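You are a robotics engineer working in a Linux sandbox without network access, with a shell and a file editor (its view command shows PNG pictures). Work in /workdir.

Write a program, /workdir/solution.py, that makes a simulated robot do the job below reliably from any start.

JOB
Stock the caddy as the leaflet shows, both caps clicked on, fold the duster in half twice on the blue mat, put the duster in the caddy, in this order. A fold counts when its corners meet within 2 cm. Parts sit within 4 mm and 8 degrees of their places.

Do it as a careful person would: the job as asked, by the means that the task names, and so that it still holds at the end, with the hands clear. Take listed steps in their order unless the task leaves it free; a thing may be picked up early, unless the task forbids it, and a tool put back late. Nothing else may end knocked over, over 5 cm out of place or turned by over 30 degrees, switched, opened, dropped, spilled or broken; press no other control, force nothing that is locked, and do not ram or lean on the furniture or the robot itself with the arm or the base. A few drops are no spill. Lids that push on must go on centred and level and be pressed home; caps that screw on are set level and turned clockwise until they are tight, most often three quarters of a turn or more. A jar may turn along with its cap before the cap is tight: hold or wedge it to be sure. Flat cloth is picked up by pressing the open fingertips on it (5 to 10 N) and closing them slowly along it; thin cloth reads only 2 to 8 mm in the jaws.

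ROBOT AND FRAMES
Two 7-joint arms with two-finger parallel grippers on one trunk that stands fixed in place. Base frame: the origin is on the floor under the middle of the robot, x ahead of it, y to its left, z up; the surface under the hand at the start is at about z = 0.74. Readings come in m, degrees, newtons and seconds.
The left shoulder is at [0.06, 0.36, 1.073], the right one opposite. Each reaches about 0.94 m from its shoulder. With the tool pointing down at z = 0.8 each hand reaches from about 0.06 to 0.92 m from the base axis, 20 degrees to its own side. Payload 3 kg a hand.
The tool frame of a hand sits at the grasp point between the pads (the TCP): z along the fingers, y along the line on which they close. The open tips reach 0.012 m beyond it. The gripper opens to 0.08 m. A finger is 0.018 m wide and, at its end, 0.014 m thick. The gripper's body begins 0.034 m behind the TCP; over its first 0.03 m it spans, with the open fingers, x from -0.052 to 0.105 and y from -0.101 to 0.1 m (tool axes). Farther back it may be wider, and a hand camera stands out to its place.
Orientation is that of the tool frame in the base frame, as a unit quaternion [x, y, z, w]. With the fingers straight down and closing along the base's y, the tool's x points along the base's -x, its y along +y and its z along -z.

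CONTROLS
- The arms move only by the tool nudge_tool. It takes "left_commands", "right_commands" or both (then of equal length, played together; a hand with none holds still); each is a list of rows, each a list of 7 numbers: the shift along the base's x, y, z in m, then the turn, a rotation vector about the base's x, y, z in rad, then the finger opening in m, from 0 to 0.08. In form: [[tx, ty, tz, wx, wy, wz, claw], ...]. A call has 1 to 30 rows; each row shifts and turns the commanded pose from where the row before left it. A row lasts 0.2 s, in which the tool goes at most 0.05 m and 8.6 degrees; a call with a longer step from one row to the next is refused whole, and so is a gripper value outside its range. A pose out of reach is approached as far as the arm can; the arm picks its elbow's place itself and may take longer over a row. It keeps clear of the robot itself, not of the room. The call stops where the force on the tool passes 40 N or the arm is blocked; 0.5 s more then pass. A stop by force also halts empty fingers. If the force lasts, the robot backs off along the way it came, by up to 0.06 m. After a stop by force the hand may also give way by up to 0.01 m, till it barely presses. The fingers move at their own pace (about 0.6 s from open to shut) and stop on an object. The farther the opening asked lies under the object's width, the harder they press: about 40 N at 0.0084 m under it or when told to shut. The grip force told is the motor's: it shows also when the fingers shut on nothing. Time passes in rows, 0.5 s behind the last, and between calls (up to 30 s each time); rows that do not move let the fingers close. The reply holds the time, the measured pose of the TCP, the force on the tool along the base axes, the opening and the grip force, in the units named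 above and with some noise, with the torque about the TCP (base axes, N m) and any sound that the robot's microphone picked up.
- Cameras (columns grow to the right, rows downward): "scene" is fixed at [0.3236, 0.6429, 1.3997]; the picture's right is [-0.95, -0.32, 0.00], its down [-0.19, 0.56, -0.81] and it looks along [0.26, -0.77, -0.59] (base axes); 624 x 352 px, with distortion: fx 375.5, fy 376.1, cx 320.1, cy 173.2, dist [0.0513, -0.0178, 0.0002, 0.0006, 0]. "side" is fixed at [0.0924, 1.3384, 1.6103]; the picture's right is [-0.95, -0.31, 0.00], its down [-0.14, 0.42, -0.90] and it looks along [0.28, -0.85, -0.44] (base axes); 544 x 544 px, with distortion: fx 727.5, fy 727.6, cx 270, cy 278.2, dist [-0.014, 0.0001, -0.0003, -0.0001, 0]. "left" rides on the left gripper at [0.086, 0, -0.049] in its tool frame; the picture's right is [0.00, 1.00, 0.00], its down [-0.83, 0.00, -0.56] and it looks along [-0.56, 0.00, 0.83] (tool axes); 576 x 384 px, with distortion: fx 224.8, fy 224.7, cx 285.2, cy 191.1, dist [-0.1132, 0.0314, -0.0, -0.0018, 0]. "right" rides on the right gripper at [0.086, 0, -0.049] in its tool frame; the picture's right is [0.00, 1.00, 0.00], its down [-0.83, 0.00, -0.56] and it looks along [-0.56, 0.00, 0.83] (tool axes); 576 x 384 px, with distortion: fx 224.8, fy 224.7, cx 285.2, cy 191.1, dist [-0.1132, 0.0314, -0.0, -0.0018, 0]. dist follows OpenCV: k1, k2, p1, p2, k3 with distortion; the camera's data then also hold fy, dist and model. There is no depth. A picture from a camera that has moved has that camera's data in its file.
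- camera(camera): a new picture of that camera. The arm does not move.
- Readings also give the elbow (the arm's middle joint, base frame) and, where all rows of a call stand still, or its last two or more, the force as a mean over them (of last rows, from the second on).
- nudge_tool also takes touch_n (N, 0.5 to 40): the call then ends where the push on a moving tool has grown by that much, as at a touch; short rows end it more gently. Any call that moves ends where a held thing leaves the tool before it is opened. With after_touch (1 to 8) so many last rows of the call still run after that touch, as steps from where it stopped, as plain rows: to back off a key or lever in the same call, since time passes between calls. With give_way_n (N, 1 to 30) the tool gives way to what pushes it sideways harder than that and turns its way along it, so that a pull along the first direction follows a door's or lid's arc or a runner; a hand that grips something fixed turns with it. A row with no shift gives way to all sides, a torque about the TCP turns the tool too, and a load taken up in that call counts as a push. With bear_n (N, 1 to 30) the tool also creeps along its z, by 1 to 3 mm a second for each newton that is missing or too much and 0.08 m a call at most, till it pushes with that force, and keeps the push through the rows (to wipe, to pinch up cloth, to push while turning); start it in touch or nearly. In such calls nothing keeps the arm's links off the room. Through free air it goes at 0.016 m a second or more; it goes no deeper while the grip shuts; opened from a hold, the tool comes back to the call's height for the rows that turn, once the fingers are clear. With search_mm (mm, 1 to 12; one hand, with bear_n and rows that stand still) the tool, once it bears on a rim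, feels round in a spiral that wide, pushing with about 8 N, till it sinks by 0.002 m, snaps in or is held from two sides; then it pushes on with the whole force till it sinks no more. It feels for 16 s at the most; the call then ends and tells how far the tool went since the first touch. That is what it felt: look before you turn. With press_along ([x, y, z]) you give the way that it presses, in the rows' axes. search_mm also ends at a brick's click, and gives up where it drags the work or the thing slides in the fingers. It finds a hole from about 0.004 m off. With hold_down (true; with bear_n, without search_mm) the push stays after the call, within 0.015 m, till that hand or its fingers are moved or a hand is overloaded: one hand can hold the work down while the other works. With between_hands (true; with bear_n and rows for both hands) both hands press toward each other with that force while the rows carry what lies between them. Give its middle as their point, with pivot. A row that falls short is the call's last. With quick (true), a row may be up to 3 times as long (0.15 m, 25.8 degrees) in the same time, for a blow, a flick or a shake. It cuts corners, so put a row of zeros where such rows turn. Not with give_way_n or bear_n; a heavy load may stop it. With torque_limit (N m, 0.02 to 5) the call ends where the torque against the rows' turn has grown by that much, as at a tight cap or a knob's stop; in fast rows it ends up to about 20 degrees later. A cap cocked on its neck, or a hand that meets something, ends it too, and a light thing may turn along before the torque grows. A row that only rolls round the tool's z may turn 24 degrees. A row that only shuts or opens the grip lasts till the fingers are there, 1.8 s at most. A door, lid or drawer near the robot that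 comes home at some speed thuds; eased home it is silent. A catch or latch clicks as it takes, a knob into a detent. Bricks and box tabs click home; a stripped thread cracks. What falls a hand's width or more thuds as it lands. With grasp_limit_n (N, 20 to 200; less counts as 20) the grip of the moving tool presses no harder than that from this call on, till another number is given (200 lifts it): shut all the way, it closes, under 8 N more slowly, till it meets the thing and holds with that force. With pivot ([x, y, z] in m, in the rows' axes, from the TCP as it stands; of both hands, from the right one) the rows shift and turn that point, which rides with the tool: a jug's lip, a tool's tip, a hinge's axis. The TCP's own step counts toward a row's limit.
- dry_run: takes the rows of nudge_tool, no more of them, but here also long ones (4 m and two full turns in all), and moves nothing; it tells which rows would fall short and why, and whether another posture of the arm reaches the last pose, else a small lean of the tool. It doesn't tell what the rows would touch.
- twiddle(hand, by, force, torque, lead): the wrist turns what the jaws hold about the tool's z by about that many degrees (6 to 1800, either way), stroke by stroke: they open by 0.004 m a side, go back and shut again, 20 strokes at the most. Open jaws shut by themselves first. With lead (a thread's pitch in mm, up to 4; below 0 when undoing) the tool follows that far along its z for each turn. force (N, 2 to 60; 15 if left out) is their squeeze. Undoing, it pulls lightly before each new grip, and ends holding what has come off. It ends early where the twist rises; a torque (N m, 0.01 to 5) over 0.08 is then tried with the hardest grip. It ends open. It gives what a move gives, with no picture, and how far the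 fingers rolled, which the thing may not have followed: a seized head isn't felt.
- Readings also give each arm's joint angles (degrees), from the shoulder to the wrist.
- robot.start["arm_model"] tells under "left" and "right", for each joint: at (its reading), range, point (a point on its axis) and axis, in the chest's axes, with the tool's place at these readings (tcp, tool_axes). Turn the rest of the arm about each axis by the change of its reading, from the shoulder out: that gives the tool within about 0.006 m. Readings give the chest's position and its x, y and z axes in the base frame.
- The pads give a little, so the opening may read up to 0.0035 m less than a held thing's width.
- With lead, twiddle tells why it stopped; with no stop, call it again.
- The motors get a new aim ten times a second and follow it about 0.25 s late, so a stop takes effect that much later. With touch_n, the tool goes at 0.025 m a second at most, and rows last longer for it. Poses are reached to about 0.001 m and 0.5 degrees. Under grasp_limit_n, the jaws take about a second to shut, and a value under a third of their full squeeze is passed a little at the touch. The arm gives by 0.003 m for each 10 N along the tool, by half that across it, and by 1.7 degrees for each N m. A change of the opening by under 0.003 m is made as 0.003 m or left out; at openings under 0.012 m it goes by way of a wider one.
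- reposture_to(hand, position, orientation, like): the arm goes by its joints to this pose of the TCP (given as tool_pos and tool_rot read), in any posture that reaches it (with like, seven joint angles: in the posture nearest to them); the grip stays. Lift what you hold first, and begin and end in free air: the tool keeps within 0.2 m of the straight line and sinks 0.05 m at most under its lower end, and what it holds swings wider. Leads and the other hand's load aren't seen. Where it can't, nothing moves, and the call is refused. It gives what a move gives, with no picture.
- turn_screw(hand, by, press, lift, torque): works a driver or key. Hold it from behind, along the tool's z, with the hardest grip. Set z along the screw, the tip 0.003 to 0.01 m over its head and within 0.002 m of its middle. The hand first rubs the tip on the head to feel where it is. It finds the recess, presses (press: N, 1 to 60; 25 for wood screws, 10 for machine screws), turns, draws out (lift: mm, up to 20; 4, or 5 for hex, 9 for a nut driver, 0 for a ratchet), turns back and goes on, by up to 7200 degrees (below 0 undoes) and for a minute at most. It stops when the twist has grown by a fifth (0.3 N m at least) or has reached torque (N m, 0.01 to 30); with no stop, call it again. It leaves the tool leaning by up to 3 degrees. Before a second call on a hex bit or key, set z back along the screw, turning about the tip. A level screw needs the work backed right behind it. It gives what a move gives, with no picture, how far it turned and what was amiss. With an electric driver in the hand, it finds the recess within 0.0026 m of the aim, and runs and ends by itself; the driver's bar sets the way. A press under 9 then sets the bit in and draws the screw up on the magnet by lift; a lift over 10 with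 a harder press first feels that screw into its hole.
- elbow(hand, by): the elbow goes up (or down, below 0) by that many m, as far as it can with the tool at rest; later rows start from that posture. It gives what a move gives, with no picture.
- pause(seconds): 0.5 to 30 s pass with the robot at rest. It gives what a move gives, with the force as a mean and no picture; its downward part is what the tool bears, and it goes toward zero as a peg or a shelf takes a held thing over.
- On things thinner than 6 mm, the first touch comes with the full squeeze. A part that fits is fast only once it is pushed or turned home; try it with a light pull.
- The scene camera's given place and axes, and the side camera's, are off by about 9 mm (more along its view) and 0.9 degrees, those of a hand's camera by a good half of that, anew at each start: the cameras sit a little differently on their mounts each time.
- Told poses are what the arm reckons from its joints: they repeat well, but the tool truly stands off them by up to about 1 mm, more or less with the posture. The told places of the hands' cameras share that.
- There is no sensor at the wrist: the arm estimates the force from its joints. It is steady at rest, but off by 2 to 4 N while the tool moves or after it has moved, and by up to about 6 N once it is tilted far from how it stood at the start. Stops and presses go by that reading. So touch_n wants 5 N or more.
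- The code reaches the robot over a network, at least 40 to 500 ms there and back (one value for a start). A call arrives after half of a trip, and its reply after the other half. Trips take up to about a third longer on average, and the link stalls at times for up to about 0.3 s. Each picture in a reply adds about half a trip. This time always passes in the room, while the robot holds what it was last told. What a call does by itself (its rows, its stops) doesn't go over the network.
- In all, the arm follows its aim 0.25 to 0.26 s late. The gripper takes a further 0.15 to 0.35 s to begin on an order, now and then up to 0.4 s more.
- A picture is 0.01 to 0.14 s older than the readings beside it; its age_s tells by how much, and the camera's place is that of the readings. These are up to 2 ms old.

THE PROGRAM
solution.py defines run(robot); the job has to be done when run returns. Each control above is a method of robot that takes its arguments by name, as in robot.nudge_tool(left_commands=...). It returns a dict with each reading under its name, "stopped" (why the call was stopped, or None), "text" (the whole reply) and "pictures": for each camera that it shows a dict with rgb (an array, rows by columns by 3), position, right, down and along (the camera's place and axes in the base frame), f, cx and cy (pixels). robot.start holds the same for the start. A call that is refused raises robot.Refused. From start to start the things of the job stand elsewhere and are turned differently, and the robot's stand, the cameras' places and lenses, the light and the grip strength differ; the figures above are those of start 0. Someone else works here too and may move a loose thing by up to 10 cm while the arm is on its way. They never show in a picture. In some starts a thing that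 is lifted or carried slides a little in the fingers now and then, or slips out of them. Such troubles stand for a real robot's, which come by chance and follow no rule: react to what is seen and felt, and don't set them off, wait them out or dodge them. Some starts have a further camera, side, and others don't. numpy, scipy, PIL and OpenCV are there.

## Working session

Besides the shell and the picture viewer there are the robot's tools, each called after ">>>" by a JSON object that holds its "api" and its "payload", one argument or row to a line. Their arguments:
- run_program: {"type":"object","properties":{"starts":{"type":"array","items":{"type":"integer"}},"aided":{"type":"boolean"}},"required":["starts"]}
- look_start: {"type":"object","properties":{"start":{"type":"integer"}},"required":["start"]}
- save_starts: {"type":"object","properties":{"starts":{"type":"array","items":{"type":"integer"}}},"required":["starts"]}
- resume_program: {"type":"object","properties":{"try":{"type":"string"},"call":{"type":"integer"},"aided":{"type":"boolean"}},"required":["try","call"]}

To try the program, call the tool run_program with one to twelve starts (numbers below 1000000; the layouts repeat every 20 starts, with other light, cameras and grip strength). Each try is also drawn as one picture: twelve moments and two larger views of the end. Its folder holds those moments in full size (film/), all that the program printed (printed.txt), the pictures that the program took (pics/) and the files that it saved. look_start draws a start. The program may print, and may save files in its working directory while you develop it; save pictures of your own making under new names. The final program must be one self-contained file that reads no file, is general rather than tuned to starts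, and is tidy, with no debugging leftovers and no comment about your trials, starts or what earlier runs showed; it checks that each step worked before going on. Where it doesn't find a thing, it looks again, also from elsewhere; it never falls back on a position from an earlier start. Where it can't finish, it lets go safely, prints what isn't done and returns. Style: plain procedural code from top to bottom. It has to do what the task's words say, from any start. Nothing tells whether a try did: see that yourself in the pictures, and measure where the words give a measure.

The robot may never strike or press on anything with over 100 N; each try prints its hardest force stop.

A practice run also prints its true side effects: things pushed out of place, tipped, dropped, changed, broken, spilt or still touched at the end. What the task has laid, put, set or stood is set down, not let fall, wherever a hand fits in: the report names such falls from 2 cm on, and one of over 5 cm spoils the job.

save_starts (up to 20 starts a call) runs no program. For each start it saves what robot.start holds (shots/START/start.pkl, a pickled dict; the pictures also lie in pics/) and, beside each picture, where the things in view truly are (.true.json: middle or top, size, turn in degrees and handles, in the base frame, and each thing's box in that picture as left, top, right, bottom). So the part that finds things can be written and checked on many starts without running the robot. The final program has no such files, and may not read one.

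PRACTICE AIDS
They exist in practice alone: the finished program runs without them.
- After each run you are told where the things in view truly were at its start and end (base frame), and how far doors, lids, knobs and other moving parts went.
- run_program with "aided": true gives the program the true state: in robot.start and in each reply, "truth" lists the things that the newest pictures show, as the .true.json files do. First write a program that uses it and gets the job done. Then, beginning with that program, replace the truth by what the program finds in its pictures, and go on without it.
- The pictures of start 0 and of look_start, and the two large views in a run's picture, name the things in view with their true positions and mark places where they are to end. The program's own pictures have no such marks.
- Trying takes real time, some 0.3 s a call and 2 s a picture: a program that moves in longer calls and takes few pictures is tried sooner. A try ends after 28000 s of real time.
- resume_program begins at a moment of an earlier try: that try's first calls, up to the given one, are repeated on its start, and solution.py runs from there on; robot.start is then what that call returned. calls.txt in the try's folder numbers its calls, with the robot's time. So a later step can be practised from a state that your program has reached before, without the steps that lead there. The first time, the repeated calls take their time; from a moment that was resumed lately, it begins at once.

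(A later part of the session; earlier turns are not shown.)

```bash
cd /workdir && cat src/f_fold.py src/t_common.py src/t_all.py src/t_points.py; cat sm.py pt.py ll.sh ed.py rs.py
```

```text
# ---------------------------------------------------------------- folding the duster and putting it away

def back_off(job):
    """Lets go of the cloth with the right hand and draws the fingers straight out of it."""
    set_claw(job, ["right"], 0.024)
    shift(job, "right", tool_rot(job, "right").apply(-0.07 * UP), step=0.015)


def fold_once(job, outline):
    """Lifts the flat duster by its middle line and draws it onto the mat doubled; returns whether it was held all the way."""
    corners = corners_of(outline)
    across, along = corners[2:].sum(axis=0) - corners[:2].sum(axis=0), corners[1:3].sum(axis=0) - corners[::3].sum(axis=0)
    # The fold is set a little askew, which makes up for what the outer layer loses round the second fold.
    way, half = 0.45 * bearing(across) + 0.55 * (bearing(along) + 90) + 0.9, np.linalg.norm(across) / 4 - 0.02
    sides = {"left": 1, "right": -1}
    spots = {hand: corners.mean(axis=0) + side * half * heading(way) + 0.004 * heading(way + 90) for hand, side in sides.items()}
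    plan = plan_hands(job, spots, {"left": way + 180, "right": way}, WIDE_PINCH, (0, 15, -15))
    done = plan is not None and pinch(job, spots, plan[1], WIDE_PINCH)
    if done:
        first, line = max(-0.05, 0.27 - job["mat"][0]), work_line(job)
        last = min(first + 0.26, on_mat(job, job["leaflet"])[0] - 0.08)
        paths = {}
        for hand, side in sides.items():
            angles = plan[1][hand] + (job["mat"][2] + 90 - way, 0, 0)
            places = [at(mat_point(job, first + k * (last - first), line + side * half), height)
                      for k, height in ((0, 0.16), (0, 0.135), (0.45, 0.112), (0.72, 0.085), (1, 0.028))]
            paths[hand] = [(at(spots[hand], 0.16), None)] + [(place, within_reach(hand, place, angles)) for place in places]
        follow(job, {hand: path[:2] for hand, path in paths.items()}, step=0.02, rest=4)
        follow(job, {hand: path[2:] for hand, path in paths.items()}, step=0.015)
        done = all(holds_cloth(job, hand) for hand in HANDS)
        job["duster"] = mat_point(job, last - 0.06, line)
    let_go(job, HANDS)
    withdraw(job, HANDS)
    return done


def misfit(outline, depth, width):
    """How far the outline is from a rectangle of this size."""
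    corners = corners_of(outline)
    return max(np.abs(sides_of(corners) - (depth, width, depth, width)).max(), missing_at(outline, corners).max() - 0.005)


def scoop(job, edges, inward, angles, depth, thick):
    """One finger of each hand holds the cloth down while the other pushes all layers of its edge up against it."""
    def pose(hand, opening):
        roll = np.degrees(thick / max(opening + 0.014, 0.032))
        return at(edges[hand] + (depth - opening / 2) * inward, -opening / 2 * np.radians(roll)), rolled(angles[hand], inward, roll)

    def row(hand, before, after):
        (start, start_angles), (end, end_angles) = pose(hand, before), pose(hand, after)
        return [*(end - start), *(facing(*end_angles) * facing(*start_angles).inv()).as_rotvec(), after]

    openings = np.linspace(depth + 0.012, 0.004, 11)[[0, 0, 0, *range(11)]]
    poses = {hand: pose(hand, openings[0]) for hand in edges}
    if not hover_over(job, {hand: poses[hand][0][:2] for hand in edges}, {hand: poses[hand][1] for hand in edges}, openings[0]):
        return False
    press_on(job, edges, 8)
    play(job, {hand: [row(hand, *pair) for pair in zip(openings, openings[1:])] + [[0] * 7] for hand in edges}, bear_n=8, grasp_limit_n=200)
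    lift_to(job, edges, 0.055, step=0.015, rest=3)
    print("  scooped", [jaw_width(job, hand) for hand in edges])
    return all(holds_cloth(job, hand) for hand in edges)


def fold_again(job, outline):
    """Lays the right end of the once folded duster on its left end; returns whether it was held all the way."""
    corners = corners_of(outline)
    right, left = corners[:2].mean(axis=0), corners[2:].mean(axis=0)
    way = unit(left - right)
    plan = plan_hands(job, {"right": right + 0.03 * way}, {"right": bearing(way) - 90}, OPEN)
    done = plan is not None and scoop(job, {"right": right}, way, plan[1], 0.045, 0.0028)
    if done:
        start, goal, path = tool_pos(job, "right")[:2], left - 0.036 * way, []
        for k, height, roll in ((0.25, 0.068, 0), (0.55, 0.096, -8), (0.82, 0.063, -18), (1, 0.021, -25)):
            angles = rolled(plan[1]["right"], way, roll)
            path.append((at(start + k * (goal - start), height) - facing(*angles).apply(TIP * UP), angles))
        follow(job, {"right": path}, step=0.02)
        done = holds_cloth(job, "right")
        job["duster"] = left + (right - left) / 4
    back_off(job)
    return done


def tray_middle(job):
    return placed([(TRAY_MIDDLE, 0, 0)], job["caddy"])[0, :2]


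def plan_entry(job):
    """The way, along the block, on which the duster is drawn into the tray, where the hand ends and its angles there."""
    points, tray = obstacles(job), tray_middle(job)
    way = heading(job["caddy"][2] + 90)
    way = way * np.sign(way @ (tray - mat_point(job, 0.35, 0.4)))
    yaw, plans = wrap(bearing(way) + 90), []
    for beyond, lean, roll in grid((0.048, 0.043, 0.038), (0, 10, 20, -10, -20), (0, 6, 12, 18)):
        angles = rolled((yaw, lean), way, roll)
        end = tray + beyond * way - facing(*angles).apply(TIP * UP)[:2]
        places = [at(end - back * way, height) for back, height in ((0, 0.03), (0.05, 0.06), (0.17, 0.06), (0.02, 0.12))]
        room = min(min(room_around(job, "right", place, angles, 0.024, points), spare_reach("right", place, angles)) for place in places)
        plans.append((min(room, 0.012) + 0.5 * beyond - 1e-4 * (abs(lean) + roll), way, end, angles))
    print("  entry", max(plans, key=lambda plan: plan[0]))
    return max(plans, key=lambda plan: plan[0])[1:]


def draw_into_tray(job, outline):
    """Takes the folded duster by its last fold and draws it over the rim into the tray; returns whether it was held all the way."""
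    corners = corners_of(outline)
    fold, yaw = corners[:2].mean(axis=0), bearing(corners[1] - corners[0])
    way, end, angles = plan_entry(job)
    plan = plan_hands(job, {"right": fold}, {"right": yaw}, OPEN, (0,))
    done = plan is not None and scoop(job, {"right": fold}, heading(yaw + 90), plan[1], 0.024, 0.0055)
    if done:
        start, start_angles = tool_pos(job, "right")[:2], plan[1]["right"]
        lead = end - np.clip((end - start) @ way - 0.1, 0.17, 0.26) * way
        bend = lead + 0.4 * (start - lead) - 0.4 * max((start - lead) @ way, 0) * way
        path = [(at(bend, 0.055), start_angles), (at(lead, 0.06), (start_angles + angles) / 2), (at(end - 0.1 * way, 0.065), angles),
                (at(end - 0.04 * way, 0.06), angles), (at(end, 0.045), angles), (at(end, 0.03), angles)]
        follow(job, {"right": path}, step=0.01)
        shot(job, "right")
        done = holds_cloth(job, "right")
        job["duster"] = tray_middle(job)
    back_off(job)
    return done


def fetch_back(job):
    """Takes the duster off the caddy and lays it on the mat."""
    plan = plan_hands(job, {"right": job["duster"]}, {"right": job["caddy"][2]}, WIDE_PINCH, ANY_TURN)
    if plan and pinch(job, {"right": job["duster"]}, plan[1], WIDE_PINCH):
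        lay_out(job, ["right"])
    let_go(job, ["right"])

def say(job, tag, hand='right'):
    n=job['now']
    print(tag, n['clock'], n[hand+'_tool_pos'], n[hand+'_wrist_force'], n[hand+'_gripper_width'], n[hand+'_gripper_force'], (n['stopped'] or '')[:20])
def begin(robot):
    return {'robot': robot, 'now': robot.start, 'claw': {h: (0.0 if robot.start[h+'_gripper_force']>3 else min(0.08,robot.start[h+'_gripper_width'])) for h in HANDS}, 'T': {}, 'heard':'',
      'balance':{}, 'mount':{h:np.zeros(6) for h in HANDS}, 'parts':{}, 'stocked':[], 'bumps':[], 'misses':[], 'heap':np.zeros((0,3))}
_play = play
def play(job, rows, **o):
    s = _play(job, rows, **o)
    if s and 'as much as was asked' not in s: print('STOP', job['now']['clock'], s)
    x={k:v for k,v in job['now'].items() if not k.startswith(('left_','right_','chest','text','clock','stopped','pict','truth','arm_m','head','stops so')) and 'joints allow' not in k}
    if x: print('NOTE', job['now']['clock'], x)
    return s
def dump(job):
    print('STATE', repr({k:(job[k].round(5).tolist()) for k in ('mat','leaflet','caddy')}|{'mount':job['mount']['right'].round(4).tolist()}))
ROUNDS=12
def snap(job,cam):
    r=job['robot'].camera(camera=cam)
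    for t in r.get('truth',[]):
        if t['name']=='duster': job['T']=t
    return r
_look=look
def look(job,hand):
    real=job['robot']
    class Spy:
        def camera(self,camera):
            r=real.camera(camera=camera); job['rgb']=r['pictures'][camera]['rgb']
            for t in r.get('truth',[]):
                if t['name']=='duster': job['T']=t
            return r
    job['robot']=Spy()
    try: return _look(job,hand)
    finally: job['robot']=real
def report(job,outline):
    job['n']=job.get('n',0)+1
    Q=corners_of(outline); C=np.array(job['T'].get('own_corners',np.zeros((4,3))))[:,:2]
    gaps=[int(1000*np.linalg.norm(C[i]-C[k])) for i in range(4) for k in range(i) if np.linalg.norm(C[i]-C[k])<.1]
    print('SEE',job['n'],job['now']['clock'],job['T'].get('lies_open'),job['T'].get('top_z'),cs(job),'Q',str((Q*1000).round().astype(int).tolist()).replace(',',''),(sides_of(Q)*1000).round(),gaps)
    draw(job,outline,{},{})
def draw(job,outline,spots,angles):
    if spots: print(' grip',{h:(spots[h].round(3).tolist(),np.round(angles[h]).tolist()) for h in spots})
    c=(outline.min(0)+outline.max(0))/2; t=np.arange(-0.2,0.2,0.00125)[:320]
    X=np.stack(np.broadcast_arrays(c[0]-t[:,None],c[1]-t[None,:],TABLE+0.002),-1)
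    im=cv2.remap(job['rgb'][:,:,::-1].copy(),project(job['view'],X).astype(np.float32),None,cv2.INTER_CUBIC)
    px=lambda p:(int(round((c[1]-p[1]+.2)*800)),int(round((c[0]-p[0]+.2)*800)))
    for p in outline[::3]: cv2.circle(im,px(p),0,(255,255,255),-1)
    for i,p in enumerate(job['T'].get('own_corners',[])): cv2.circle(im,px(p),2,(0,0,255),-1); cv2.putText(im,str(i),px(p),0,.4,(0,0,255))
    for h,p in spots.items():
        d=heading(angles[h][0]+90)*0.015; cv2.line(im,px(p-d),px(p+d),(255,0,0) if h=='left' else (0,160,0),2)
    cv2.imwrite(f"see{job['n']:02d}.png",im)
    np.savez(f"see{job['n']:02d}.npz",outline=outline,corners=np.array(job['T'].get('own_corners',[])))
def restore(job,st):
    for k in ('mat','leaflet','caddy'): job[k]=np.array(st[k])
    job['mount']['right']=np.array(st['mount']); job['stocked']=list(PARTS); job['parts']={n:(seat_of(job,n),UP) for n in PARTS}
    job['duster']=mat_point(job,0.16,0.5)

ST0={'mat':[0.40096,-0.51544,0.24],'leaflet':[0.85336,-0.1006,3.24],'caddy':[0.66621,-0.38576,-0.154],'mount':[0.5074,-0.5396,-6.2138,0.3376,0.5252,-0.4082]}
def corners(job): return np.array(job['T']['own_corners'])[:,:2]
def cs(job): return ' '.join('(%d %d %d)'%tuple(np.round((np.array(c)-(0,0,TABLE))*1000)) for c in job['T'].get('own_corners',[]))
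def shot(job,*hands):
    for h in hands: snap(job,h); job['k']=job.get('k',0)+1
    print('  C',job['now']['clock'],cs(job),[((tool_pos(job,h)-(0,0,TABLE))*1000).round().astype(int).tolist() for h in hands if h in HANDS])
ST65={'mat': [0.4012, -0.566, 0.2], 'leaflet': [0.77987, -0.16947, 0.8], 'caddy': [0.6852, -0.46599, 0.6997], 'mount': [-2.5823, 1.8713, 1.4882, 0.5059, -0.0078, -0.2412]}
ST30={'mat': [0.4488, -0.5168, -0.13333], 'leaflet': [0.86785, -0.08232, 0.13333], 'caddy': [0.61677, -0.43639, -97.46314], 'mount': [2.3467, 0.7201, 8.7258, 0.2787, -0.5084, -0.4847]}
ST31={'mat': [0.1984, -0.5168, -0.06667], 'leaflet': [0.65084, -0.12531, 0.73333], 'caddy': [0.46602, -0.38559, 0.04623], 'mount': [-2.3548, 5.9405, -3.1353, 0.3147, -0.094, -0.0953]}
ST58={'mat': [0.349, -0.5666, -0.2], 'leaflet': [0.79432, -0.18014, 0.0], 'caddy': [0.50188, -0.48377, -92.15363], 'mount': [-0.9503, -2.4721, 5.1102, -0.4904, 0.2965, -0.0078]}
def close_ups(job,o):
    c=corners_of(o); y=bearing(c[1]-c[0]); y=round(y/45)*45 if 0 else y; out={}
    for k,dy in enumerate((0,-45,-90)):
        yaw=y+dy
        if abs(yaw-middle_yaw('right',c[3]))>140: yaw+=360
        if abs(yaw-middle_yaw('right',c[3]))>140: continue
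        v=look_from(job,c[3]+0.025*heading(yaw),0.075,yaw)
        out.update({f'rgb{k}':job['rgb'],f'place{k}':v['place'],f'axes{k}':v['axes'],'lens':v['lens'],'dist':v['dist']})
    np.savez_compressed(f"close{job['n']:02d}.npz",outline=o,corners=np.array(job['T'].get('own_corners',[])),**out)
def cloth(job,tries=4,need=2):
    for _ in range(tries):
        if over_caddy(job,job['duster']): fetch_back(job)
        if not fold_once(job,spread_duster(job)): continue
        o=see_duster(job); m=misfit(o,0.136,0.276); print('FOLD1',round(m,3))
        if m>0.014 or not fold_again(job,o): continue
        o=see_duster(job); m=misfit(o,0.137,0.139); print('FOLD2',round(m,3)); close_ups(job,o)
        if m>0.02: continue
        for k in range(3):
            ok=draw_into_tray(job,o); o=see_duster(job,0.006 if ok else 0.002)
            if ok or over_caddy(job,job['duster']): break
        print('TRAY',ok,round(misfit(o,0.137,0.139),3),(np.abs(in_caddy(job,o)-(TRAY_MIDDLE,0)).max(0)*1000).round()); close_ups(job,o)
        need-=1
        if need<=0 or job['now']['clock']>1300: break
    print('END')
def resumed(robot):
    job=begin(robot); job['t0']=min(POINTS,key=lambda t:abs(t-robot.start['clock'])); restore(job,POINTS[job['t0']]); dump(job)
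    job['duster']=(tool_pos(job,'right')+tool_rot(job,'right').apply(CAMERA_PLACE))[:2]
    return job
def rel(job):
    snap(job,'right'); C=np.array(job['T']['own_corners'])*1000; print('   rel',(C[:,1]-C[2,1]).round(),(C[:,0]-C[2,0]).round(),C[:,2]-740,'trail',round(C[2,1]-1000*tool_pos(job,'right')[1]),jaw_width(job,'right'))

def run(robot):
    job = begin(robot)
    try:
        survey(job)
        for name in PARTS:
            stock_part(job, name)
        dump(job); print('STOCKED', job['now']['clock'])
        cloth(job)
    except RuntimeError as e: print('FAILED', e)
    print(' '*2500)
POINTS={}
POINTS[436.1]={'mat': [0.4012, -0.5668, 0.0], 'leaflet': [0.8682, -0.3038, 1.6], 'caddy': [0.66623, -0.43673, -0.09877], 'mount': [2.2221, 0.7397, 5.2716, -0.0115, -0.45, 0.4077]} # 031_start36 call 188
POINTS[368.2]={'mat': [0.3988, -0.5152, 0.0], 'leaflet': [0.84747, -0.1882, -2.93333], 'caddy': [0.6666, -0.38523, 0.06448], 'mount': [3.1656, -7.4316, -4.9054, -0.2062, -0.1084, -0.0921]} # 031_start32 call 172
POINTS[457.1]={'mat': [0.4988, -0.5164, 0.0], 'leaflet': [0.9083, -0.0524, -9.1], 'caddy': [0.72464, -0.42785, -40.12002], 'mount': [1.7521, 0.685, 6.2023, -0.3024, -0.4449, 0.1615]} # 031_start62 call 206
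POINTS[417.8]={'mat': [0.3988, -0.5152, 0.0], 'leaflet': [0.84747, -0.1882, -2.93333], 'caddy': [0.6666, -0.38523, 0.06448], 'mount': [3.1656, -7.4316, -4.9054, -0.2062, -0.1084, -0.0921]} # 036_start32 call 189
POINTS[462.4]={'mat': [0.3988, -0.5152, 0.0], 'leaflet': [0.84747, -0.1882, -2.93333], 'caddy': [0.6666, -0.38523, 0.06448], 'mount': [3.1656, -7.4316, -4.9054, -0.2062, -0.1084, -0.0921]} # 044_start32 call 207
import sys,glob,cv2,numpy as np
rows=[]; k=int(sys.argv[1]); n=int(sys.argv[2])
for d in sys.argv[3:]:
    ims=[cv2.resize(cv2.imread(f),(k,k),interpolation=cv2.INTER_AREA) for f in sorted(glob.glob(d+'/see*.png'))]
    if not ims: continue
    for i,im in enumerate(ims): cv2.putText(im,(d.split('start')[-1]+' ' if i==0 else '')+str(i+1),(2,12),0,.45,(255,255,255))
    while len(ims)%n: ims.append(ims[0]*0)
    rows+=[np.hstack(ims[i:i+n]) for i in range(0,len(ims),n)]
cv2.imwrite('v/a.png',np.vstack(rows))
# pt.py run:t[:x0,y0,x1,y1] ... -> crops of hand pictures nearest to the times, v/a.png ; run:sN = see pic
import sys,glob,os,cv2,numpy as np
ims=[]
for a in sys.argv[1:]:
    r,t,*box=a.split(':'); d=glob.glob('runs/'+r+'*')[0]
    if t[0]=='s': im=cv2.imread(f'{d}/see{int(t[1:]):02d}.png')
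    else:
        ts=[float(l.split()[1]) for l in open(d+'/calls.txt') if l.split()[-1]=='camera']
        fs=sorted((f for f in glob.glob(d+'/pics/*.png') if not os.path.basename(f).startswith('000')),key=lambda f:int(os.path.basename(f).split('_')[0]))
        ts=ts[len(ts)-len(fs):]; f=fs[int(np.argmin(np.abs(np.array(ts)-float(t))))]
        im=cv2.imread(f)
        if 'scene' not in f and 'side' not in f: im=cv2.rotate(im,cv2.ROTATE_180)
        x0,y0,x1,y1=map(int,box[0].split(',')) if box else (170,60,410,300); im=im[y0:y1,x0:x1]
    im=cv2.resize(np.clip(im*1.3,0,255).astype(np.uint8),(380,380),interpolation=cv2.INTER_CUBIC); cv2.putText(im,a,(2,12),0,.45,(0,0,255)); ims.append(im)
n=min(4,len(ims))
while len(ims)%n: ims.append(ims[0]*0)
cv2.imwrite('v/a.png',np.vstack([np.hstack(ims[i:i+n]) for i in range(0,len(ims),n)]))
# ll.sh N : logs of last N runs, short
cd /workdir; for d in $(ls -d runs/* | tail -$1); do echo "== $d"; grep -v -E '^ *$|^STATE' $d/printed.txt | sed -E 's/stopped in row [0-9]+//; s/; the commanded.*//' | cut -c1-230; done; date
def sub(f,a,b):
    f='/workdir/src/'+{'a':'a_motion','b':'b_vision','c':'c_things','d':'d_stock','e':'e_cloth','f':'f_fold','g':'g_run','t':'t_common'}.get(f,f)+'.py'
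    s=open(f).read(); assert s.count(a)==1,(f,a,s.count(a)); open(f,'w').write(s.replace(a,b))
def fun(f,name,new):
    """replace top-level function `name` by new text"""
    import re
    f='/workdir/src/'+{'a':'a_motion','b':'b_vision','c':'c_things','d':'d_stock','e':'e_cloth','f':'f_fold','g':'g_run','t':'t_common'}.get(f,f)+'.py'
    s=open(f).read(); a=s.index('def '+name+'(' if s.startswith('def '+name+'(') else '\ndef '+name+'(')+1
    m=re.search(r'\n+(?=[^\s])',s[a:]); b=a+m.start() if m else len(s)
    new=new.strip('\n')
    s=s[:a]+new+(s[b:] or '\n') if new else s[:a]+s[b:].lstrip('\n')
    open(f,'w').write(s)
# rs.py try t [state_try] : registers the last nudge call at or before time t as a resume point (src/t_points.py)
import sys,re,os
d,t=sys.argv[1],float(sys.argv[2]); sd=sys.argv[3] if len(sys.argv)>3 else d
c=[l.split() for l in open(f'runs/{d}/calls.txt')]
c=[x for x in c if x[-1] in('nudge_tool','reposture_to') and float(x[1])<=t][-1]
st=[l for l in open(f'runs/{sd}/printed.txt') if l.startswith('STATE')][0][6:].strip()
if not os.path.exists('src/t_points.py'): open('src/t_points.py','w').write('POINTS={}\n')
open('src/t_points.py','a').write(f'POINTS[{c[1]}]={st} # {d} call {c[0]}\n')
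print(d,'call',c[0],'t',c[1])
```

```bash
cd /workdir && python sm.py 200 8 runs/052_start25 runs/052_start38 && cut -c1-200 runs/052_start25/printed.txt | sed -n '/STOCKED/,$p' | grep -v '^ *$' | grep -v -E 'pinched|stretched' | cut -c1-170 | head -120
```

```text
STOCKED 178.4
SEE 1 190.0 0.18 0.809 (500 -48 2) (496 -127 1) (484 -119 1) (578 54 1) Q [[459 -110] [563 -129] [599 -29] [585 85]] [106. 106. 115. 233.] [79, 72, 14]
  spread? [106. 106. 115. 233.] [-10. -20.   7. -33.] [26. 17.  0. 35.]
 pairs [0.08, 0.08, 0.08] [0.07, 0.07, 0.07]
 grip {'left': ([0.574, 0.024], [-121.0, 0.0, 0.0]), 'right': ([0.506, -0.092], [59.0, 20.0, 0.0])}
STOP 223.7 stopped in row 4 (left hand): the held thing left the tool; the commanded pose is now the measured one
SEE 2 258.1 0.51 0.788 (646 23 1) (665 -109 2) (457 -153 1) (424 48 1) Q [[526 -113] [686 -111] [656 51] [360 51]] [160. 164. 296. 233.] []
  spread? [160. 164. 296. 233.] [  1.  10.  -0. -45.] [ 5. 24. 12. 68.]
 pairs [0.33, 0.27, 0.25] [0.24, 0.26, 0.26]
 grip {'left': ([0.458, 0.027], [-85.0, 0.0, 0.0]), 'right': ([0.47, -0.117], [95.0, 0.0, 0.0])}
SEE 3 318.7 0.59 0.776 (604 68 1) (680 -117 1) (433 -127 10) (428 57 1) Q [[439 -121] [694 -110] [657 69] [441 68]] [256. 182. 215. 189.] []
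  spread? [256. 182. 215. 189.] [ 2. 12.  0. -1.] [-1. 15. 17. -9.]
 pairs [0.94, 0.54, 0.47] [0.72, 0.72]
 grip {'left': ([0.655, -0.089], [-178.0, 10.0, 0.0]), 'right': ([0.463, -0.096], [2.0, 20.0, 0.0])}
SEE 4 377.2 0.76 0.767 (663 109 6) (481 93 8) (418 -133 19) (654 -155 4) Q [[427 -155] [658 -141] [673 105] [447 103]] [232. 247. 226. 259.] []
  spread? [232. 247. 226. 259.] [ 3. -4.  0. -5.] [0. 1. 9. 5.]
 pairs [0.85, 0.78, 0.51] [0.64, 0.62, 0.77]
 grip {'left': ([0.642, 0.084], [-92.0, 0.0, 0.0]), 'right': ([0.635, -0.129], [88.0, 0.0, 0.0])}
SEE 5 423.9 0.84 0.764 (485 97 17) (691 91 1) (681 -181 10) (484 -168 19) Q [[452 -172] [682 -180] [692 91] [454 97]] [230. 271. 238. 269.] []
  spread? [230. 271. 238. 269.] [-2. -2. -2. -1.] [ 2. -1.  4.  3.]
SEE 6 459.9 0.89 0.769 (449 97 25) (690 91 1) (682 -181 10) (462 -165 29) Q [[441 -172] [682 -180] [691 91] [442 99]] [241. 271. 249. 271.] []
  spread? [241. 271. 249. 271.] [-2. -2. -2. -0.] [ 3. -1.  5. -1.]
SEE 7 510.3 0.56 0.758 (484 114 1) (500 101 1) (519 -175 2) (473 -160 2) Q [[471 -171] [627 -168] [622 110] [481 114]] [155. 278. 141. 286.] [20, 48]
FOLD1 0.019
SEE 8 512.6 0.56 0.758 (484 114 1) (500 101 1) (519 -175 2) (473 -160 2) Q [[471 -173] [627 -168] [622 110] [481 114]] [155. 278. 141. 287.] [20, 48]
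  spread? [155. 278. 141. 287.] [ 2.  1. -2. -2.] [15.  1.  0.  6.]
 pairs [0.73, 0.7, 0.47] [0.72]
 grip {'left': ([0.505, 0.09], [-91.0, 0.0, 0.0]), 'right': ([0.5, -0.136], [89.0, 0.0, 0.0])}
STOP 537.9 stopped in row 3 (left hand): the held thing left the tool; the commanded pose is now the measured one
SEE 9 573.6 0.84 0.767 (447 108 5) (662 101 1) (656 -168 2) (431 -158 1) Q [[430 -164] [659 -164] [686 109] [444 95]] [230. 274. 243. 260.] []
  spread? [230. 274. 243. 260.] [-0. -6.  3. -3.] [11. -1. 22.  1.]
 pairs [0.72, 0.64, 0.33] [0.72]
 grip {'left': ([0.471, 0.074], [-94.0, 0.0, 0.0]), 'right': ([0.457, -0.134], [86.0, 0.0, 0.0])}
SEE 10 628.6 0.84 0.768 (462 102 3) (661 116 1) (683 -156 1) (441 -160 1) Q [[437 -167] [685 -156] [660 118] [433 101]] [248. 275. 228. 268.] []
  spread? [248. 275. 228. 268.] [2. 5. 4. 1.] [3. 5. 4. 7.]
SEE 11 664.2 0.89 0.756 (441 105 3) (660 116 1) (683 -156 1) (429 -142 2) Q [[438 -168] [684 -156] [660 117] [427 102]] [246. 274. 234. 270.] []
  spread? [246. 274. 234. 270.] [3. 5. 4. 2.] [1. 4. 4. 0.]
SEE 12 710.1 0.55 0.757 (475 111 1) (509 106 2) (509 -170 4) (481 -160 16) Q [[475 -171] [625 -165] [617 108] [471 109]] [151. 273. 146. 280.] [34, 29]
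FOLD1 0.015
SEE 13 712.4 0.55 0.757 (475 111 1) (509 106 2) (509 -170 4) (481 -160 16) Q [[473 -171] [625 -165] [618 107] [472 110]] [152. 272. 146. 281.] [34, 29]
  spread? [152. 272. 146. 281.] [ 2.  1. -1.  0.] [14.  1. -2.  6.]
 pairs [1.49, 0.9, 0.53] [1.48]
 grip {'left': ([0.602, 0.086], [-90.0, 0.0, 0.0]), 'right': ([0.602, -0.142], [90.0, 0.0, 0.0])}
STOP 739.2 stopped in row 4 (left hand): the held thing left the tool; the commanded pose is now the measured one
STOP 746.9 stopped in row 4 (left hand): the held thing left the tool; the commanded pose is now the measured one
SEE 14 773.8 0.53 0.767 (533 111 3) (569 106 2) (592 -168 3) (506 -141 1) Q [[437 -166] [593 -167] [579 111] [434 109]] [155. 279. 145. 275.] [36, 90]
  spread? [155. 279. 145. 275.] [-1.  3.  1.  1.] [18.  3.  9.  9.]
 pairs [0.47, 0.4, 0.13] [0.26, 0.28]
 grip {'left': ([0.566, -0.144], [-181.0, 20.0, 0.0]), 'right': ([0.474, -0.143], [24.0, 20.0, 0.0])}
STOP 804.9 stopped in row 4 (right hand): the held thing left the tool; the commanded pose is now the measured one
SEE 15 844.7 0.5 0.775 (714 -104 1) (686 14 5) (477 33 25) (558 -89 11) Q [[460 -107] [714 -170] [666 18] [450 38]] [262. 194. 217. 146.] []
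  spread? [262. 194. 217. 146.] [-14.  14.  -5.   4.] [ 3. 27. -0.  9.]
 pairs [0.56, 0.25, 0.16] [0.41, 0.43]
 grip {'left': ([0.477, 0.007], [-4.0, 20.0, 0.0]), 'right': ([0.66, -0.006], [176.0, 10.0, 0.0])}
SEE 16 915.2 0.67 0.773 (675 -157 1) (479 -155 11) (481 42 32) (636 25 4) Q [[440 -154] [676 -159] [665 62] [460 76]] [236. 221. 205. 231.] []
  spread? [236. 221. 205. 231.] [-1.  3. -4. -5.] [11.  6. 11. -1.]
 pairs [0.47, 0.4, 0.26] [0.36, 0.34, 0.39]
 grip {'left': ([0.642, 0.035], [-87.0, 0.0, 0.0]), 'right': ([0.65, -0.135], [93.0, 10.0, 0.0])}
STOP 938.0 stopped in row 4 (left hand): the held thing left the tool; the commanded pose is now the measured one
SEE 17 977.9 0.69 0.774 (465 -137 7) (672 -123 3) (650 97 26) (456 45 14) Q [[443 -138] [672 -122] [648 123] [429 97]] [229. 246. 220. 236.] []
  spread? [229. 246. 220. 236.] [4. 5. 6. 3.] [ 5.  2. 15. 19.]
 pairs [0.87, 0.81, 0.19] [0.63, 0.68, 0.79]
 grip {'left': ([0.615, 0.094], [-81.0, 0.0, 0.0]), 'right': ([0.647, -0.1], [99.0, 0.0, 0.0])}
STOP 998.2 stopped in row 4 (right hand): the held thing left the tool; the commanded pose is now the measured one
SEE 18 1035.2 0.64 0.772 (633 -117 3) (467 -155 6) (475 59 19) (620 57 1) Q [[442 -157] [653 -119] [634 103] [435 93]] [214. 223. 200. 251.] []
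  spread? [214. 223. 200. 251.] [10.  5.  3.  2.] [ 2.  1.  3. -4.]
 pairs [1.15, 0.82, 0.76] [1.1]
 grip {'left': ([0.613, 0.077], [-84.0, 0.0, 0.0]), 'right': ([0.631, -0.099], [96.0, 0.0, 0.0])}
SEE 19 1089.8 0.83 0.774 (453 -140 3) (647 -142 1) (672 91 28) (458 121 34) Q [[425 -139] [675 -151] [674 109] [438 134]] [250. 260. 237. 274.] []
  spread? [250. 260. 237. 274.] [-3.  0. -6. -3.] [ 2. 18. 17. 11.]
SEE 20 1170.2 0.97 0.753 (403 -138 12) (660 -139 1) (683 122 10) (418 134 1) Q [[394 -137] [673 -151] [679 118] [418 135]] [279. 268. 262. 273.] []
  spread? [279. 268. 262. 273.] [-3. -2. -4. -5.] [ 5. 11. -4.  5.]
 pairs [0.77, 0.55, 0.5] [0.6, 0.61]
 grip {'left': ([0.44, 0.111], [-3.0, 20.0, 0.0]), 'right': ([0.657, 0.1], [177.0, 0.0, 0.0])}
SEE 21 1226.0 0.82 0.773 (666 93 1) (673 -141 10) (453 -156 33) (468 110 5) Q [[447 -135] [688 -155] [687 116] [443 111]] [241. 271. 244. 245.] []
  spread? [241. 271. 244. 245.] [-5.  0.  1.  1.] [-2. 14. 22.  1.]
 pairs [0.93, 0.52, 0.2] [0.93]
 grip {'left': ([0.466, 0.087], [-89.0, 0.0, 0.0]), 'right': ([0.471, -0.111], [91.0, 0.0, 0.0])}
SEE 22 1278.4 0.68 0.768 (707 34 1) (626 -147 15) (414 -158 9) (480 75 3) Q [[442 -162] [611 -160] [731 37] [461 89]] [169. 230. 276. 252.] []
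  spread? [169. 230. 276. 252.] [  1. -32. -11.  -4.] [-4. -5. 27.  7.]
 pairs [0.81, 0.58, 0.22] [0.54, 0.65]
 grip {'left': ([0.485, 0.059], [-12.0, 20.0, 0.0]), 'right': ([0.68, 0.019], [168.0, 0.0, 0.0])}
SEE 23 1340.8 0.72 0.77 (477 -157 12) (670 -141 1) (647 30 7) (483 77 18) Q [[448 -155] [693 -152] [688 76] [464 90]] [245. 228. 225. 245.] []
  spread? [245. 228. 225. 245.] [ 0.  1. -4. -4.] [ 5. 17. 14.  3.]
 pairs [0.53, 0.49, 0.16] [0.52]
 grip {'left': ([0.489, 0.062], [-95.0, 0.0, 0.0]), 'right': ([0.474, -0.132], [85.0, 0.0, 0.0])}
SEE 24 1391.5 0.82 0.765 (409 -145 7) (652 -138 1) (716 54 1) (468 81 10) Q [[412 -151] [652 -147] [727 49] [449 117]] [239. 210. 287. 270.] []
  spread? [239. 210. 287. 270.] [  1. -21. -14.  -8.] [ 6.  0. 13. 24.]
 pairs [0.73, 0.48, 0.33] [0.72]
 grip {'left': ([0.466, 0.068], [-98.0, 0.0, 0.0]), 'right': ([0.439, -0.125], [82.0, 0.0, 0.0])}
STOP 1413.1 stopped in row 5 (left hand): the force on the tool passed its limit at 40 N (the readings are from after the stop); the commanded pose is now the measured on
SEE 25 1441.1 0.79 0.769 (435 -156 8) (633 -121 9) (688 93 1) (444 88 1) Q [[434 -157] [651 -133] [695 91] [425 116]] [218. 229. 271. 273.] []
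  spread? [218. 229. 271. 273.] [  6. -11.  -5.   2.] [ 3. 10.  8. 23.]
 pairs [0.55, 0.36, 0.35] [0.4, 0.43]
 grip {'left': ([0.619, -0.112], [-174.0, 10.0, 0.0]), 'right': ([0.455, -0.13], [6.0, 20.0, 0.0])}
STOP 1466.1 stopped in row 4 (left hand): the held thing left the tool; the commanded pose is now the measured one
FAILED the duster does not lie flat
```

View /workdir/v/a.png

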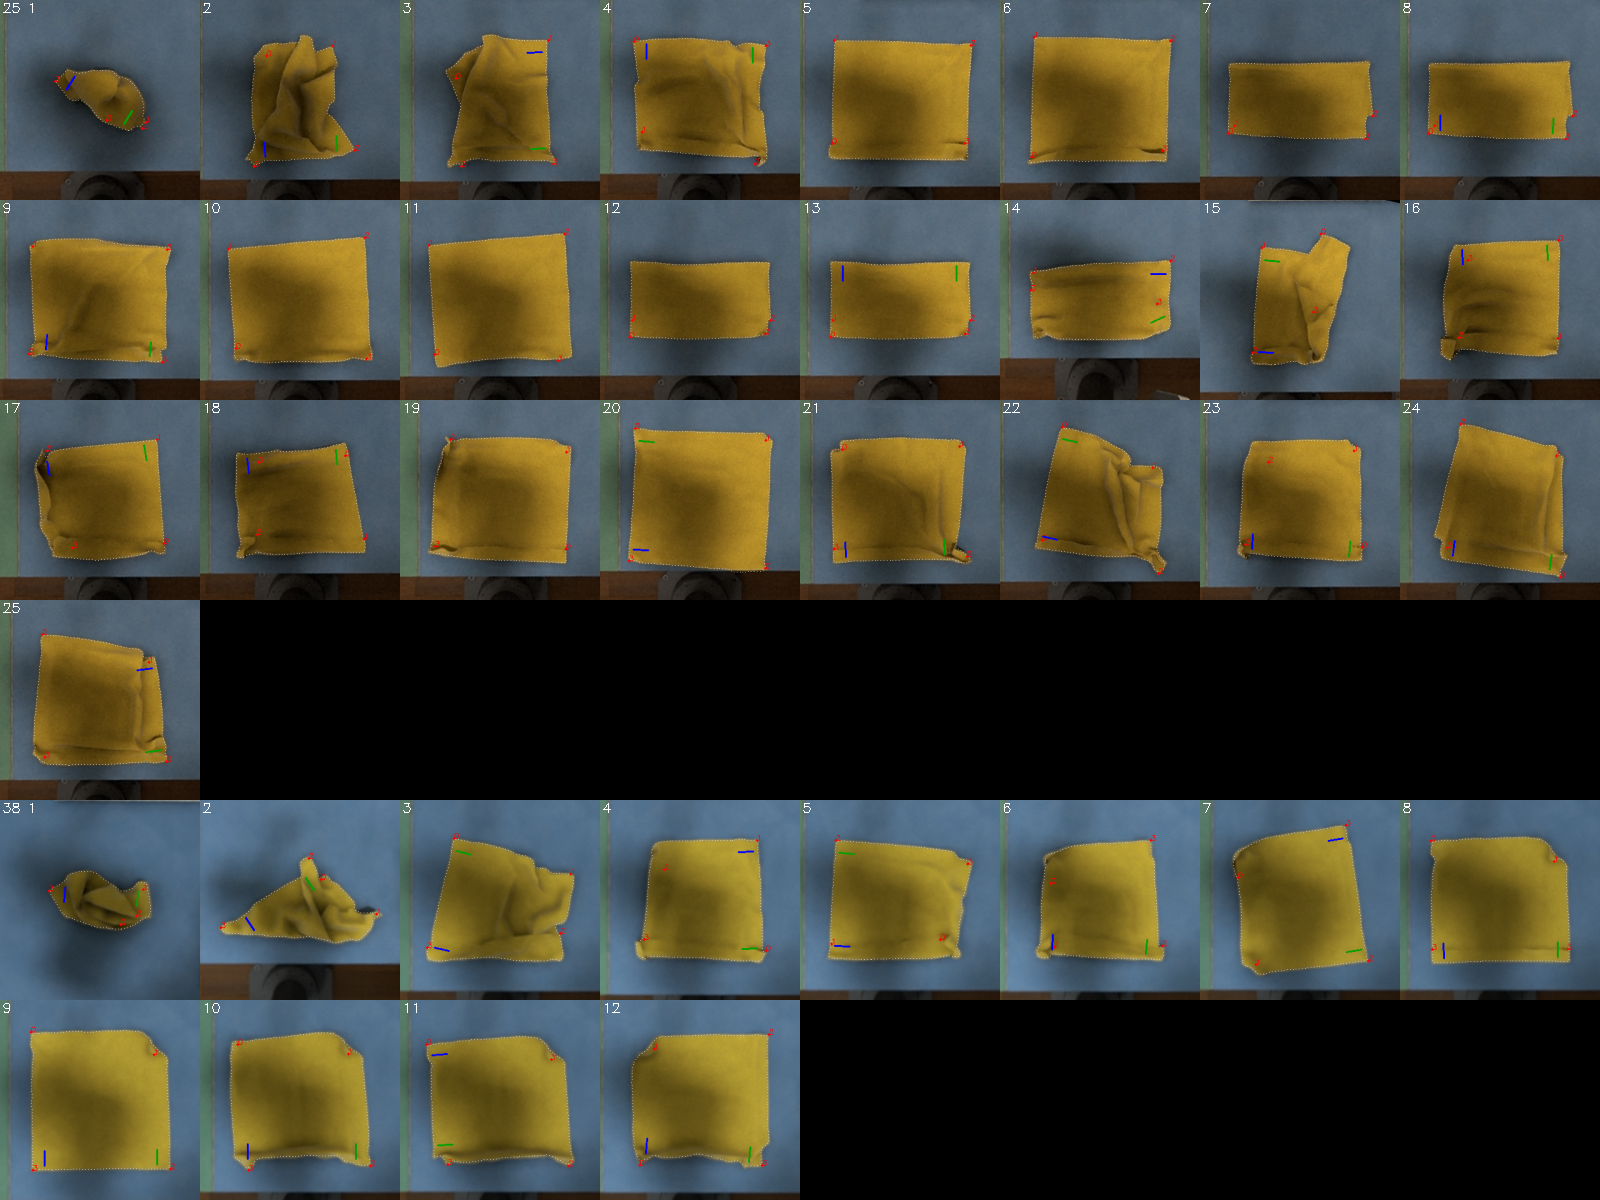

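```bash
cd /workdir && python sm.py 160 10 runs/052_start51 runs/052_start90 runs/052_start34; for r in 51 90 38; do echo == $r; sed -n '/STOCKED/,$p' runs/052_start$r/printed.txt | grep -E 'spread\?|STOP|grip' | sed -E 's/stopped in row [0-9]+//; s/; the commanded.*//; s/\(the read.*//' | cut -c1-130; done
```

```text
== 51
  spread? [238. 150. 110. 272.] [ 24. -32.  16.  45.] [158.   0.  21.  -0.]
 grip {'left': ([0.453, 0.049], [-124.0, 10.0, 0.0]), 'right': ([0.377, -0.065], [56.0, 10.0, 0.0])}
  spread? [149. 264. 159. 211.] [ 28.  22. -42.  21.] [-2.  2. 40. 14.]
 grip {'left': ([0.419, -0.048], [-147.0, 20.0, 0.0]), 'right': ([0.329, -0.106], [33.0, 10.0, 0.0])}
STOP 262.4  (right hand): the force on the tool passed its limit at 40 N 
  spread? [172. 182. 287. 197.] [ 9. 45. -9. -4.] [ 4. -0. 46.  5.]
 grip {'left': ([0.335, 0.098], [-8.0, 0.0, 0.0]), 'right': ([0.529, 0.07], [172.0, 20.0, 0.0])}
  spread? [250. 251. 213. 239.] [ 5.  7.  9. -2.] [ 9.  5. 20. -4.]
 grip {'left': ([0.531, -0.067], [-175.0, 0.0, 0.0]), 'right': ([0.338, -0.085], [5.0, 20.0, 0.0])}
STOP 386.8  (right hand): the force on the tool passed its limit at 40 N 
STOP 389.0  (right hand): the force on the tool passed its limit at 40 N 
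STOP 397.0  (right hand): the arm was blocked (forearm on something outside)
STOP 400.2  (right hand): the arm was blocked (forearm on something outside)
STOP 402.1  (right hand): the arm was blocked (forearm on something outside)
STOP 403.9  (right hand): the arm was blocked (forearm on something outside)
  spread? [  152. 11540. 11646.    21.] [ 18. -15. -15.  -0.] [6.0000e+00 1.8000e+01 1.1554e+04 4.0000e+00]
 grip {'left': ([0.515, 0.154], [-91.0, 0.0, 0.0]), 'right': ([0.51, -0.057], [89.0, 0.0, 0.0])}
STOP 439.3  (right hand): the held thing left the tool
  spread? [228. 263. 187. 265.] [ 8. 10.  8.  1.] [13.  2.  2.  6.]
 grip {'left': ([0.47, 0.14], [-80.0, 0.0, 0.0]), 'right': ([0.508, -0.075], [100.0, 0.0, 0.0])}
STOP 506.4  (left hand): the held thing left the tool
  spread? [123. 177. 382. 185.] [ -4. -22.  16. -16.] [ 0.  9. 37. 59.]
 grip {'left': ([0.344, -0.094], [-15.0, 10.0, 0.0]), 'right': ([0.526, -0.143], [165.0, 10.0, 0.0])}
  spread? [176. 409. 224. 103.] [-13.  26.   1.   3.] [ 7. 61. 58. -2.]
 grip {'left': ([0.319, 0.119], [-91.0, 0.0, 0.0]), 'right': ([0.316, -0.062], [89.0, 0.0, 0.0])}
  spread? [179. 428. 183. 159.] [-16.  24.  -1.   2.] [ 8. 62. 70.  1.]
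 grip {'left': ([0.325, 0.117], [-66.0, 0.0, 0.0]), 'right': ([0.425, -0.103], [114.0, 0.0, 0.0])}
STOP 668.2  (left hand): the held thing left the tool
  spread? [243. 375. 232. 200.] [ 17. -21. -21.   3.] [ -0. 105.   4.  21.]
 grip {'left': ([0.47, 0.097], [-111.0, 0.0, 0.0]), 'right': ([0.39, -0.109], [69.0, 0.0, 0.0])}
STOP 715.6  (right hand): the force on the tool passed its limit at 40 N 
STOP 730.2  (right hand): the force on the tool passed its limit at 40 N 
STOP 740.1  (left hand): the held thing left the tool
  spread? [390. 194. 126. 190.] [-9. 29. 10. 27.] [61. 45.  7. -1.]
 grip {'left': ([0.509, -0.025], [-48.0, 20.0, 0.0]), 'right': ([0.57, -0.094], [132.0, 10.0, 0.0])}
  spread? [394. 197. 124. 189.] [-9. 30. 10. 27.] [61. 49.  4. -1.]
 grip {'left': ([0.509, -0.026], [-157.0, 20.0, 0.0]), 'right': ([0.332, -0.099], [23.0, 0.0, 0.0])}
STOP 805.4  (right hand): the force on the tool passed its limit at 40 N 
== 90
  spread? [213. 242. 217. 224.] [ 43. -10. -39. -16.] [106.   0. 111.   1.]
 grip {'left': ([0.647, 0.052], [-112.0, 0.0, 0.0]), 'right': ([0.591, -0.088], [68.0, 10.0, 0.0])}
  spread? [149. 233. 261. 165.] [ 17.  38. -38.  -8.] [-4. 18. 16. 19.]
 grip {'left': ([0.664, 0.0], [-144.0, 10.0, 0.0]), 'right': ([0.538, -0.093], [36.0, 10.0, 0.0])}
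  spread? [108. 110. 201. 288.] [ 38.   1. -29.  19.] [-3. -1.  4. 23.]
 grip {'left': ([0.548, 0.128], [-33.0, 10.0, 0.0]), 'right': ([0.693, 0.035], [147.0, 10.0, 0.0])}
  spread? [237. 269. 240. 268.] [-1.  2. -0.  2.] [ 4. 10. 13. 32.]
  spread? [242. 269. 244. 269.] [1. 2. 1. 2.] [0. 4. 3. 2.]
  spread? [147. 273. 154. 280.] [ 1. -0. -1.  1.] [12.  2. -0.  8.]
 grip {'left': ([0.649, 0.133], [-90.0, 0.0, 0.0]), 'right': ([0.648, -0.093], [90.0, 0.0, 0.0])}
  spread? [130. 263. 165. 288.] [ -1.  -5. -10.   2.] [ 2.  9.  9. 10.]
 grip {'left': ([0.531, 0.139], [-90.0, 0.0, 0.0]), 'right': ([0.533, -0.091], [90.0, 0.0, 0.0])}
  spread? [112. 302. 149. 282.] [-5. -6.  3.  1.] [-1.  1. 34.  7.]
 grip {'left': ([0.628, 0.113], [-96.0, 0.0, 0.0]), 'right': ([0.605, -0.109], [84.0, 0.0, 0.0])}
  spread? [217. 150. 261. 364.] [-34. -43. -16.   4.] [65.  1. 34. 24.]
 grip {'left': ([0.691, 0.073], [-125.0, 0.0, 0.0]), 'right': ([0.569, -0.098], [55.0, 0.0, 0.0])}
  spread? [330. 421. 161. 234.] [22.  5. 42.  5.] [  2. 234.   2.  38.]
 grip {'left': ([0.601, -0.082], [-156.0, 20.0, 0.0]), 'right': ([0.53, -0.113], [49.0, 20.0, 0.0])}
  spread? [113. 148. 408. 260.] [ -5. -25.   1. -26.] [  7.   5.  31. 142.]
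 grip {'left': ([0.715, 0.056], [-182.0, 10.0, 0.0]), 'right': ([0.532, 0.061], [23.0, 20.0, 0.0])}
STOP 780.6  (right hand): the held thing left the tool
  spread? [172. 182. 143. 314.] [-42.  -8.  -3.   0.] [66. -7.  8.  4.]
 grip {'left': ([0.536, 0.118], [-91.0, 0.0, 0.0]), 'right': ([0.533, -0.079], [89.0, 0.0, 0.0])}
  spread? [194. 188. 102. 353.] [-35.  -3.  -3.  -3.] [92. -2.  5. -2.]
 grip {'left': ([0.534, 0.12], [-91.0, 0.0, 0.0]), 'right': ([0.53, -0.077], [89.0, 0.0, 0.0])}
  spread? [148. 282. 133. 229.] [-15.   1.   6.  -2.] [ 0. 30.  8. -5.]
 grip {'left': ([0.542, 0.124], [-94.0, 0.0, 0.0]), 'right': ([0.528, -0.056], [86.0, 0.0, 0.0])}
  spread? [161. 274. 157. 245.] [-8.  1.  3.  0.] [12. 12.  5.  1.]
 grip {'left': ([0.528, 0.107], [-90.0, 0.0, 0.0]), 'right': ([0.529, -0.087], [90.0, 0.0, 0.0])}
STOP 979.6  (right hand): the held thing left the tool
  spread? [159. 275. 146. 257.] [2. 6. 8. 3.] [19.  9.  7.  6.]
 grip {'left': ([0.623, 0.137], [-83.0, 0.0, 0.0]), 'right': ([0.65, -0.086], [97.0, 0.0, 0.0])}
  spread? [246. 272. 217. 273.] [ 4.  6.  3. -1.] [6. 2. 1. 0.]
 grip {'left': ([0.528, 0.135], [-90.0, 0.0, 0.0]), 'right': ([0.528, -0.092], [90.0, 0.0, 0.0])}
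== 38
  spread? [209.  94. 100. 285.] [-38. -18. -14. -12.] [104.   2.  18.  19.]
 grip {'left': ([0.606, 0.013], [-93.0, 10.0, 0.0]), 'right': ([0.599, -0.133], [87.0, 0.0, 0.0])}
  spread? [181.  73. 190. 362.] [-43.  -8.  35.  -4.] [66. -1.  4.  8.]
 grip {'left': ([0.427, 0.051], [-56.0, 10.0, 0.0]), 'right': ([0.506, -0.069], [124.0, 0.0, 0.0])}
  spread? [166. 254. 258. 260.] [-12. -22. -13.  -2.] [ 2.  1. 15.  3.]
 grip {'left': ([0.431, 0.094], [-13.0, 20.0, 0.0]), 'right': ([0.624, 0.05], [167.0, 0.0, 0.0])}
  spread? [244. 211. 228. 244.] [ 2.  2. -6. -3.] [ 5.  5.  8. -3.]
 grip {'left': ([0.633, -0.12], [-177.0, 10.0, 0.0]), 'right': ([0.439, -0.128], [3.0, 20.0, 0.0])}
  spread? [213. 275. 242. 249.] [-10.  -5.  -3.   1.] [ 2. 19.  6.  6.]
 grip {'left': ([0.435, 0.078], [-3.0, 10.0, 0.0]), 'right': ([0.621, 0.069], [177.0, 20.0, 0.0])}
  spread? [240. 214. 212. 239.] [ 3.  4. -3. -3.] [ 1.  8. 14. -3.]
 grip {'left': ([0.446, 0.061], [-93.0, 0.0, 0.0]), 'right': ([0.436, -0.127], [87.0, 0.0, 0.0])}
  spread? [276. 227. 263. 247.] [ 8. 10.  3.  7.] [ 1.  9. 16. 19.]
 grip {'left': ([0.648, -0.093], [-171.0, 0.0, 0.0]), 'right': ([0.425, -0.13], [9.0, 10.0, 0.0])}
STOP 628.5  (right hand): the force on the tool passed its limit at 40 N 
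STOP 631.4  (right hand): the force on the tool passed its limit at 40 N 
  spread? [247. 262. 245. 278.] [ 3.  1. -1.  1.] [ 3. 35.  4.  4.]
 grip {'left': ([0.425, 0.085], [-89.0, 0.0, 0.0]), 'right': ([0.429, -0.143], [91.0, 0.0, 0.0])}
  spread? [275. 266. 276. 277.] [2. 1. 0. 1.] [ 3. 36.  3.  4.]
 grip {'left': ([0.434, 0.084], [-89.0, 0.0, 0.0]), 'right': ([0.436, -0.141], [91.0, 0.0, 0.0])}
  spread? [250. 261. 233. 272.] [5. 6. 3. 2.] [ 5. 39.  8.  3.]
 grip {'left': ([0.428, 0.086], [-90.0, 0.0, 0.0]), 'right': ([0.429, -0.13], [90.0, 0.0, 0.0])}
STOP 795.4  (right hand): the force on the tool passed its limit at 40 N 
  spread? [236. 265. 244. 274.] [4. 3. 2. 5.] [-1. 38.  5. 16.]
 grip {'left': ([0.621, 0.094], [-176.0, 10.0, 0.0]), 'right': ([0.441, 0.083], [4.0, 20.0, 0.0])}
STOP 855.8  (left hand): the held thing left the tool
  spread? [259. 271. 233. 270.] [ 1.  2.  1. -4.] [14.  4. 38.  5.]
 grip {'left': ([0.441, 0.065], [-95.0, 0.0, 0.0]), 'right': ([0.423, -0.141], [85.0, 0.0, 0.0])}
STOP 907.1  (right hand): the force on the tool passed its limit at 40 N 
```

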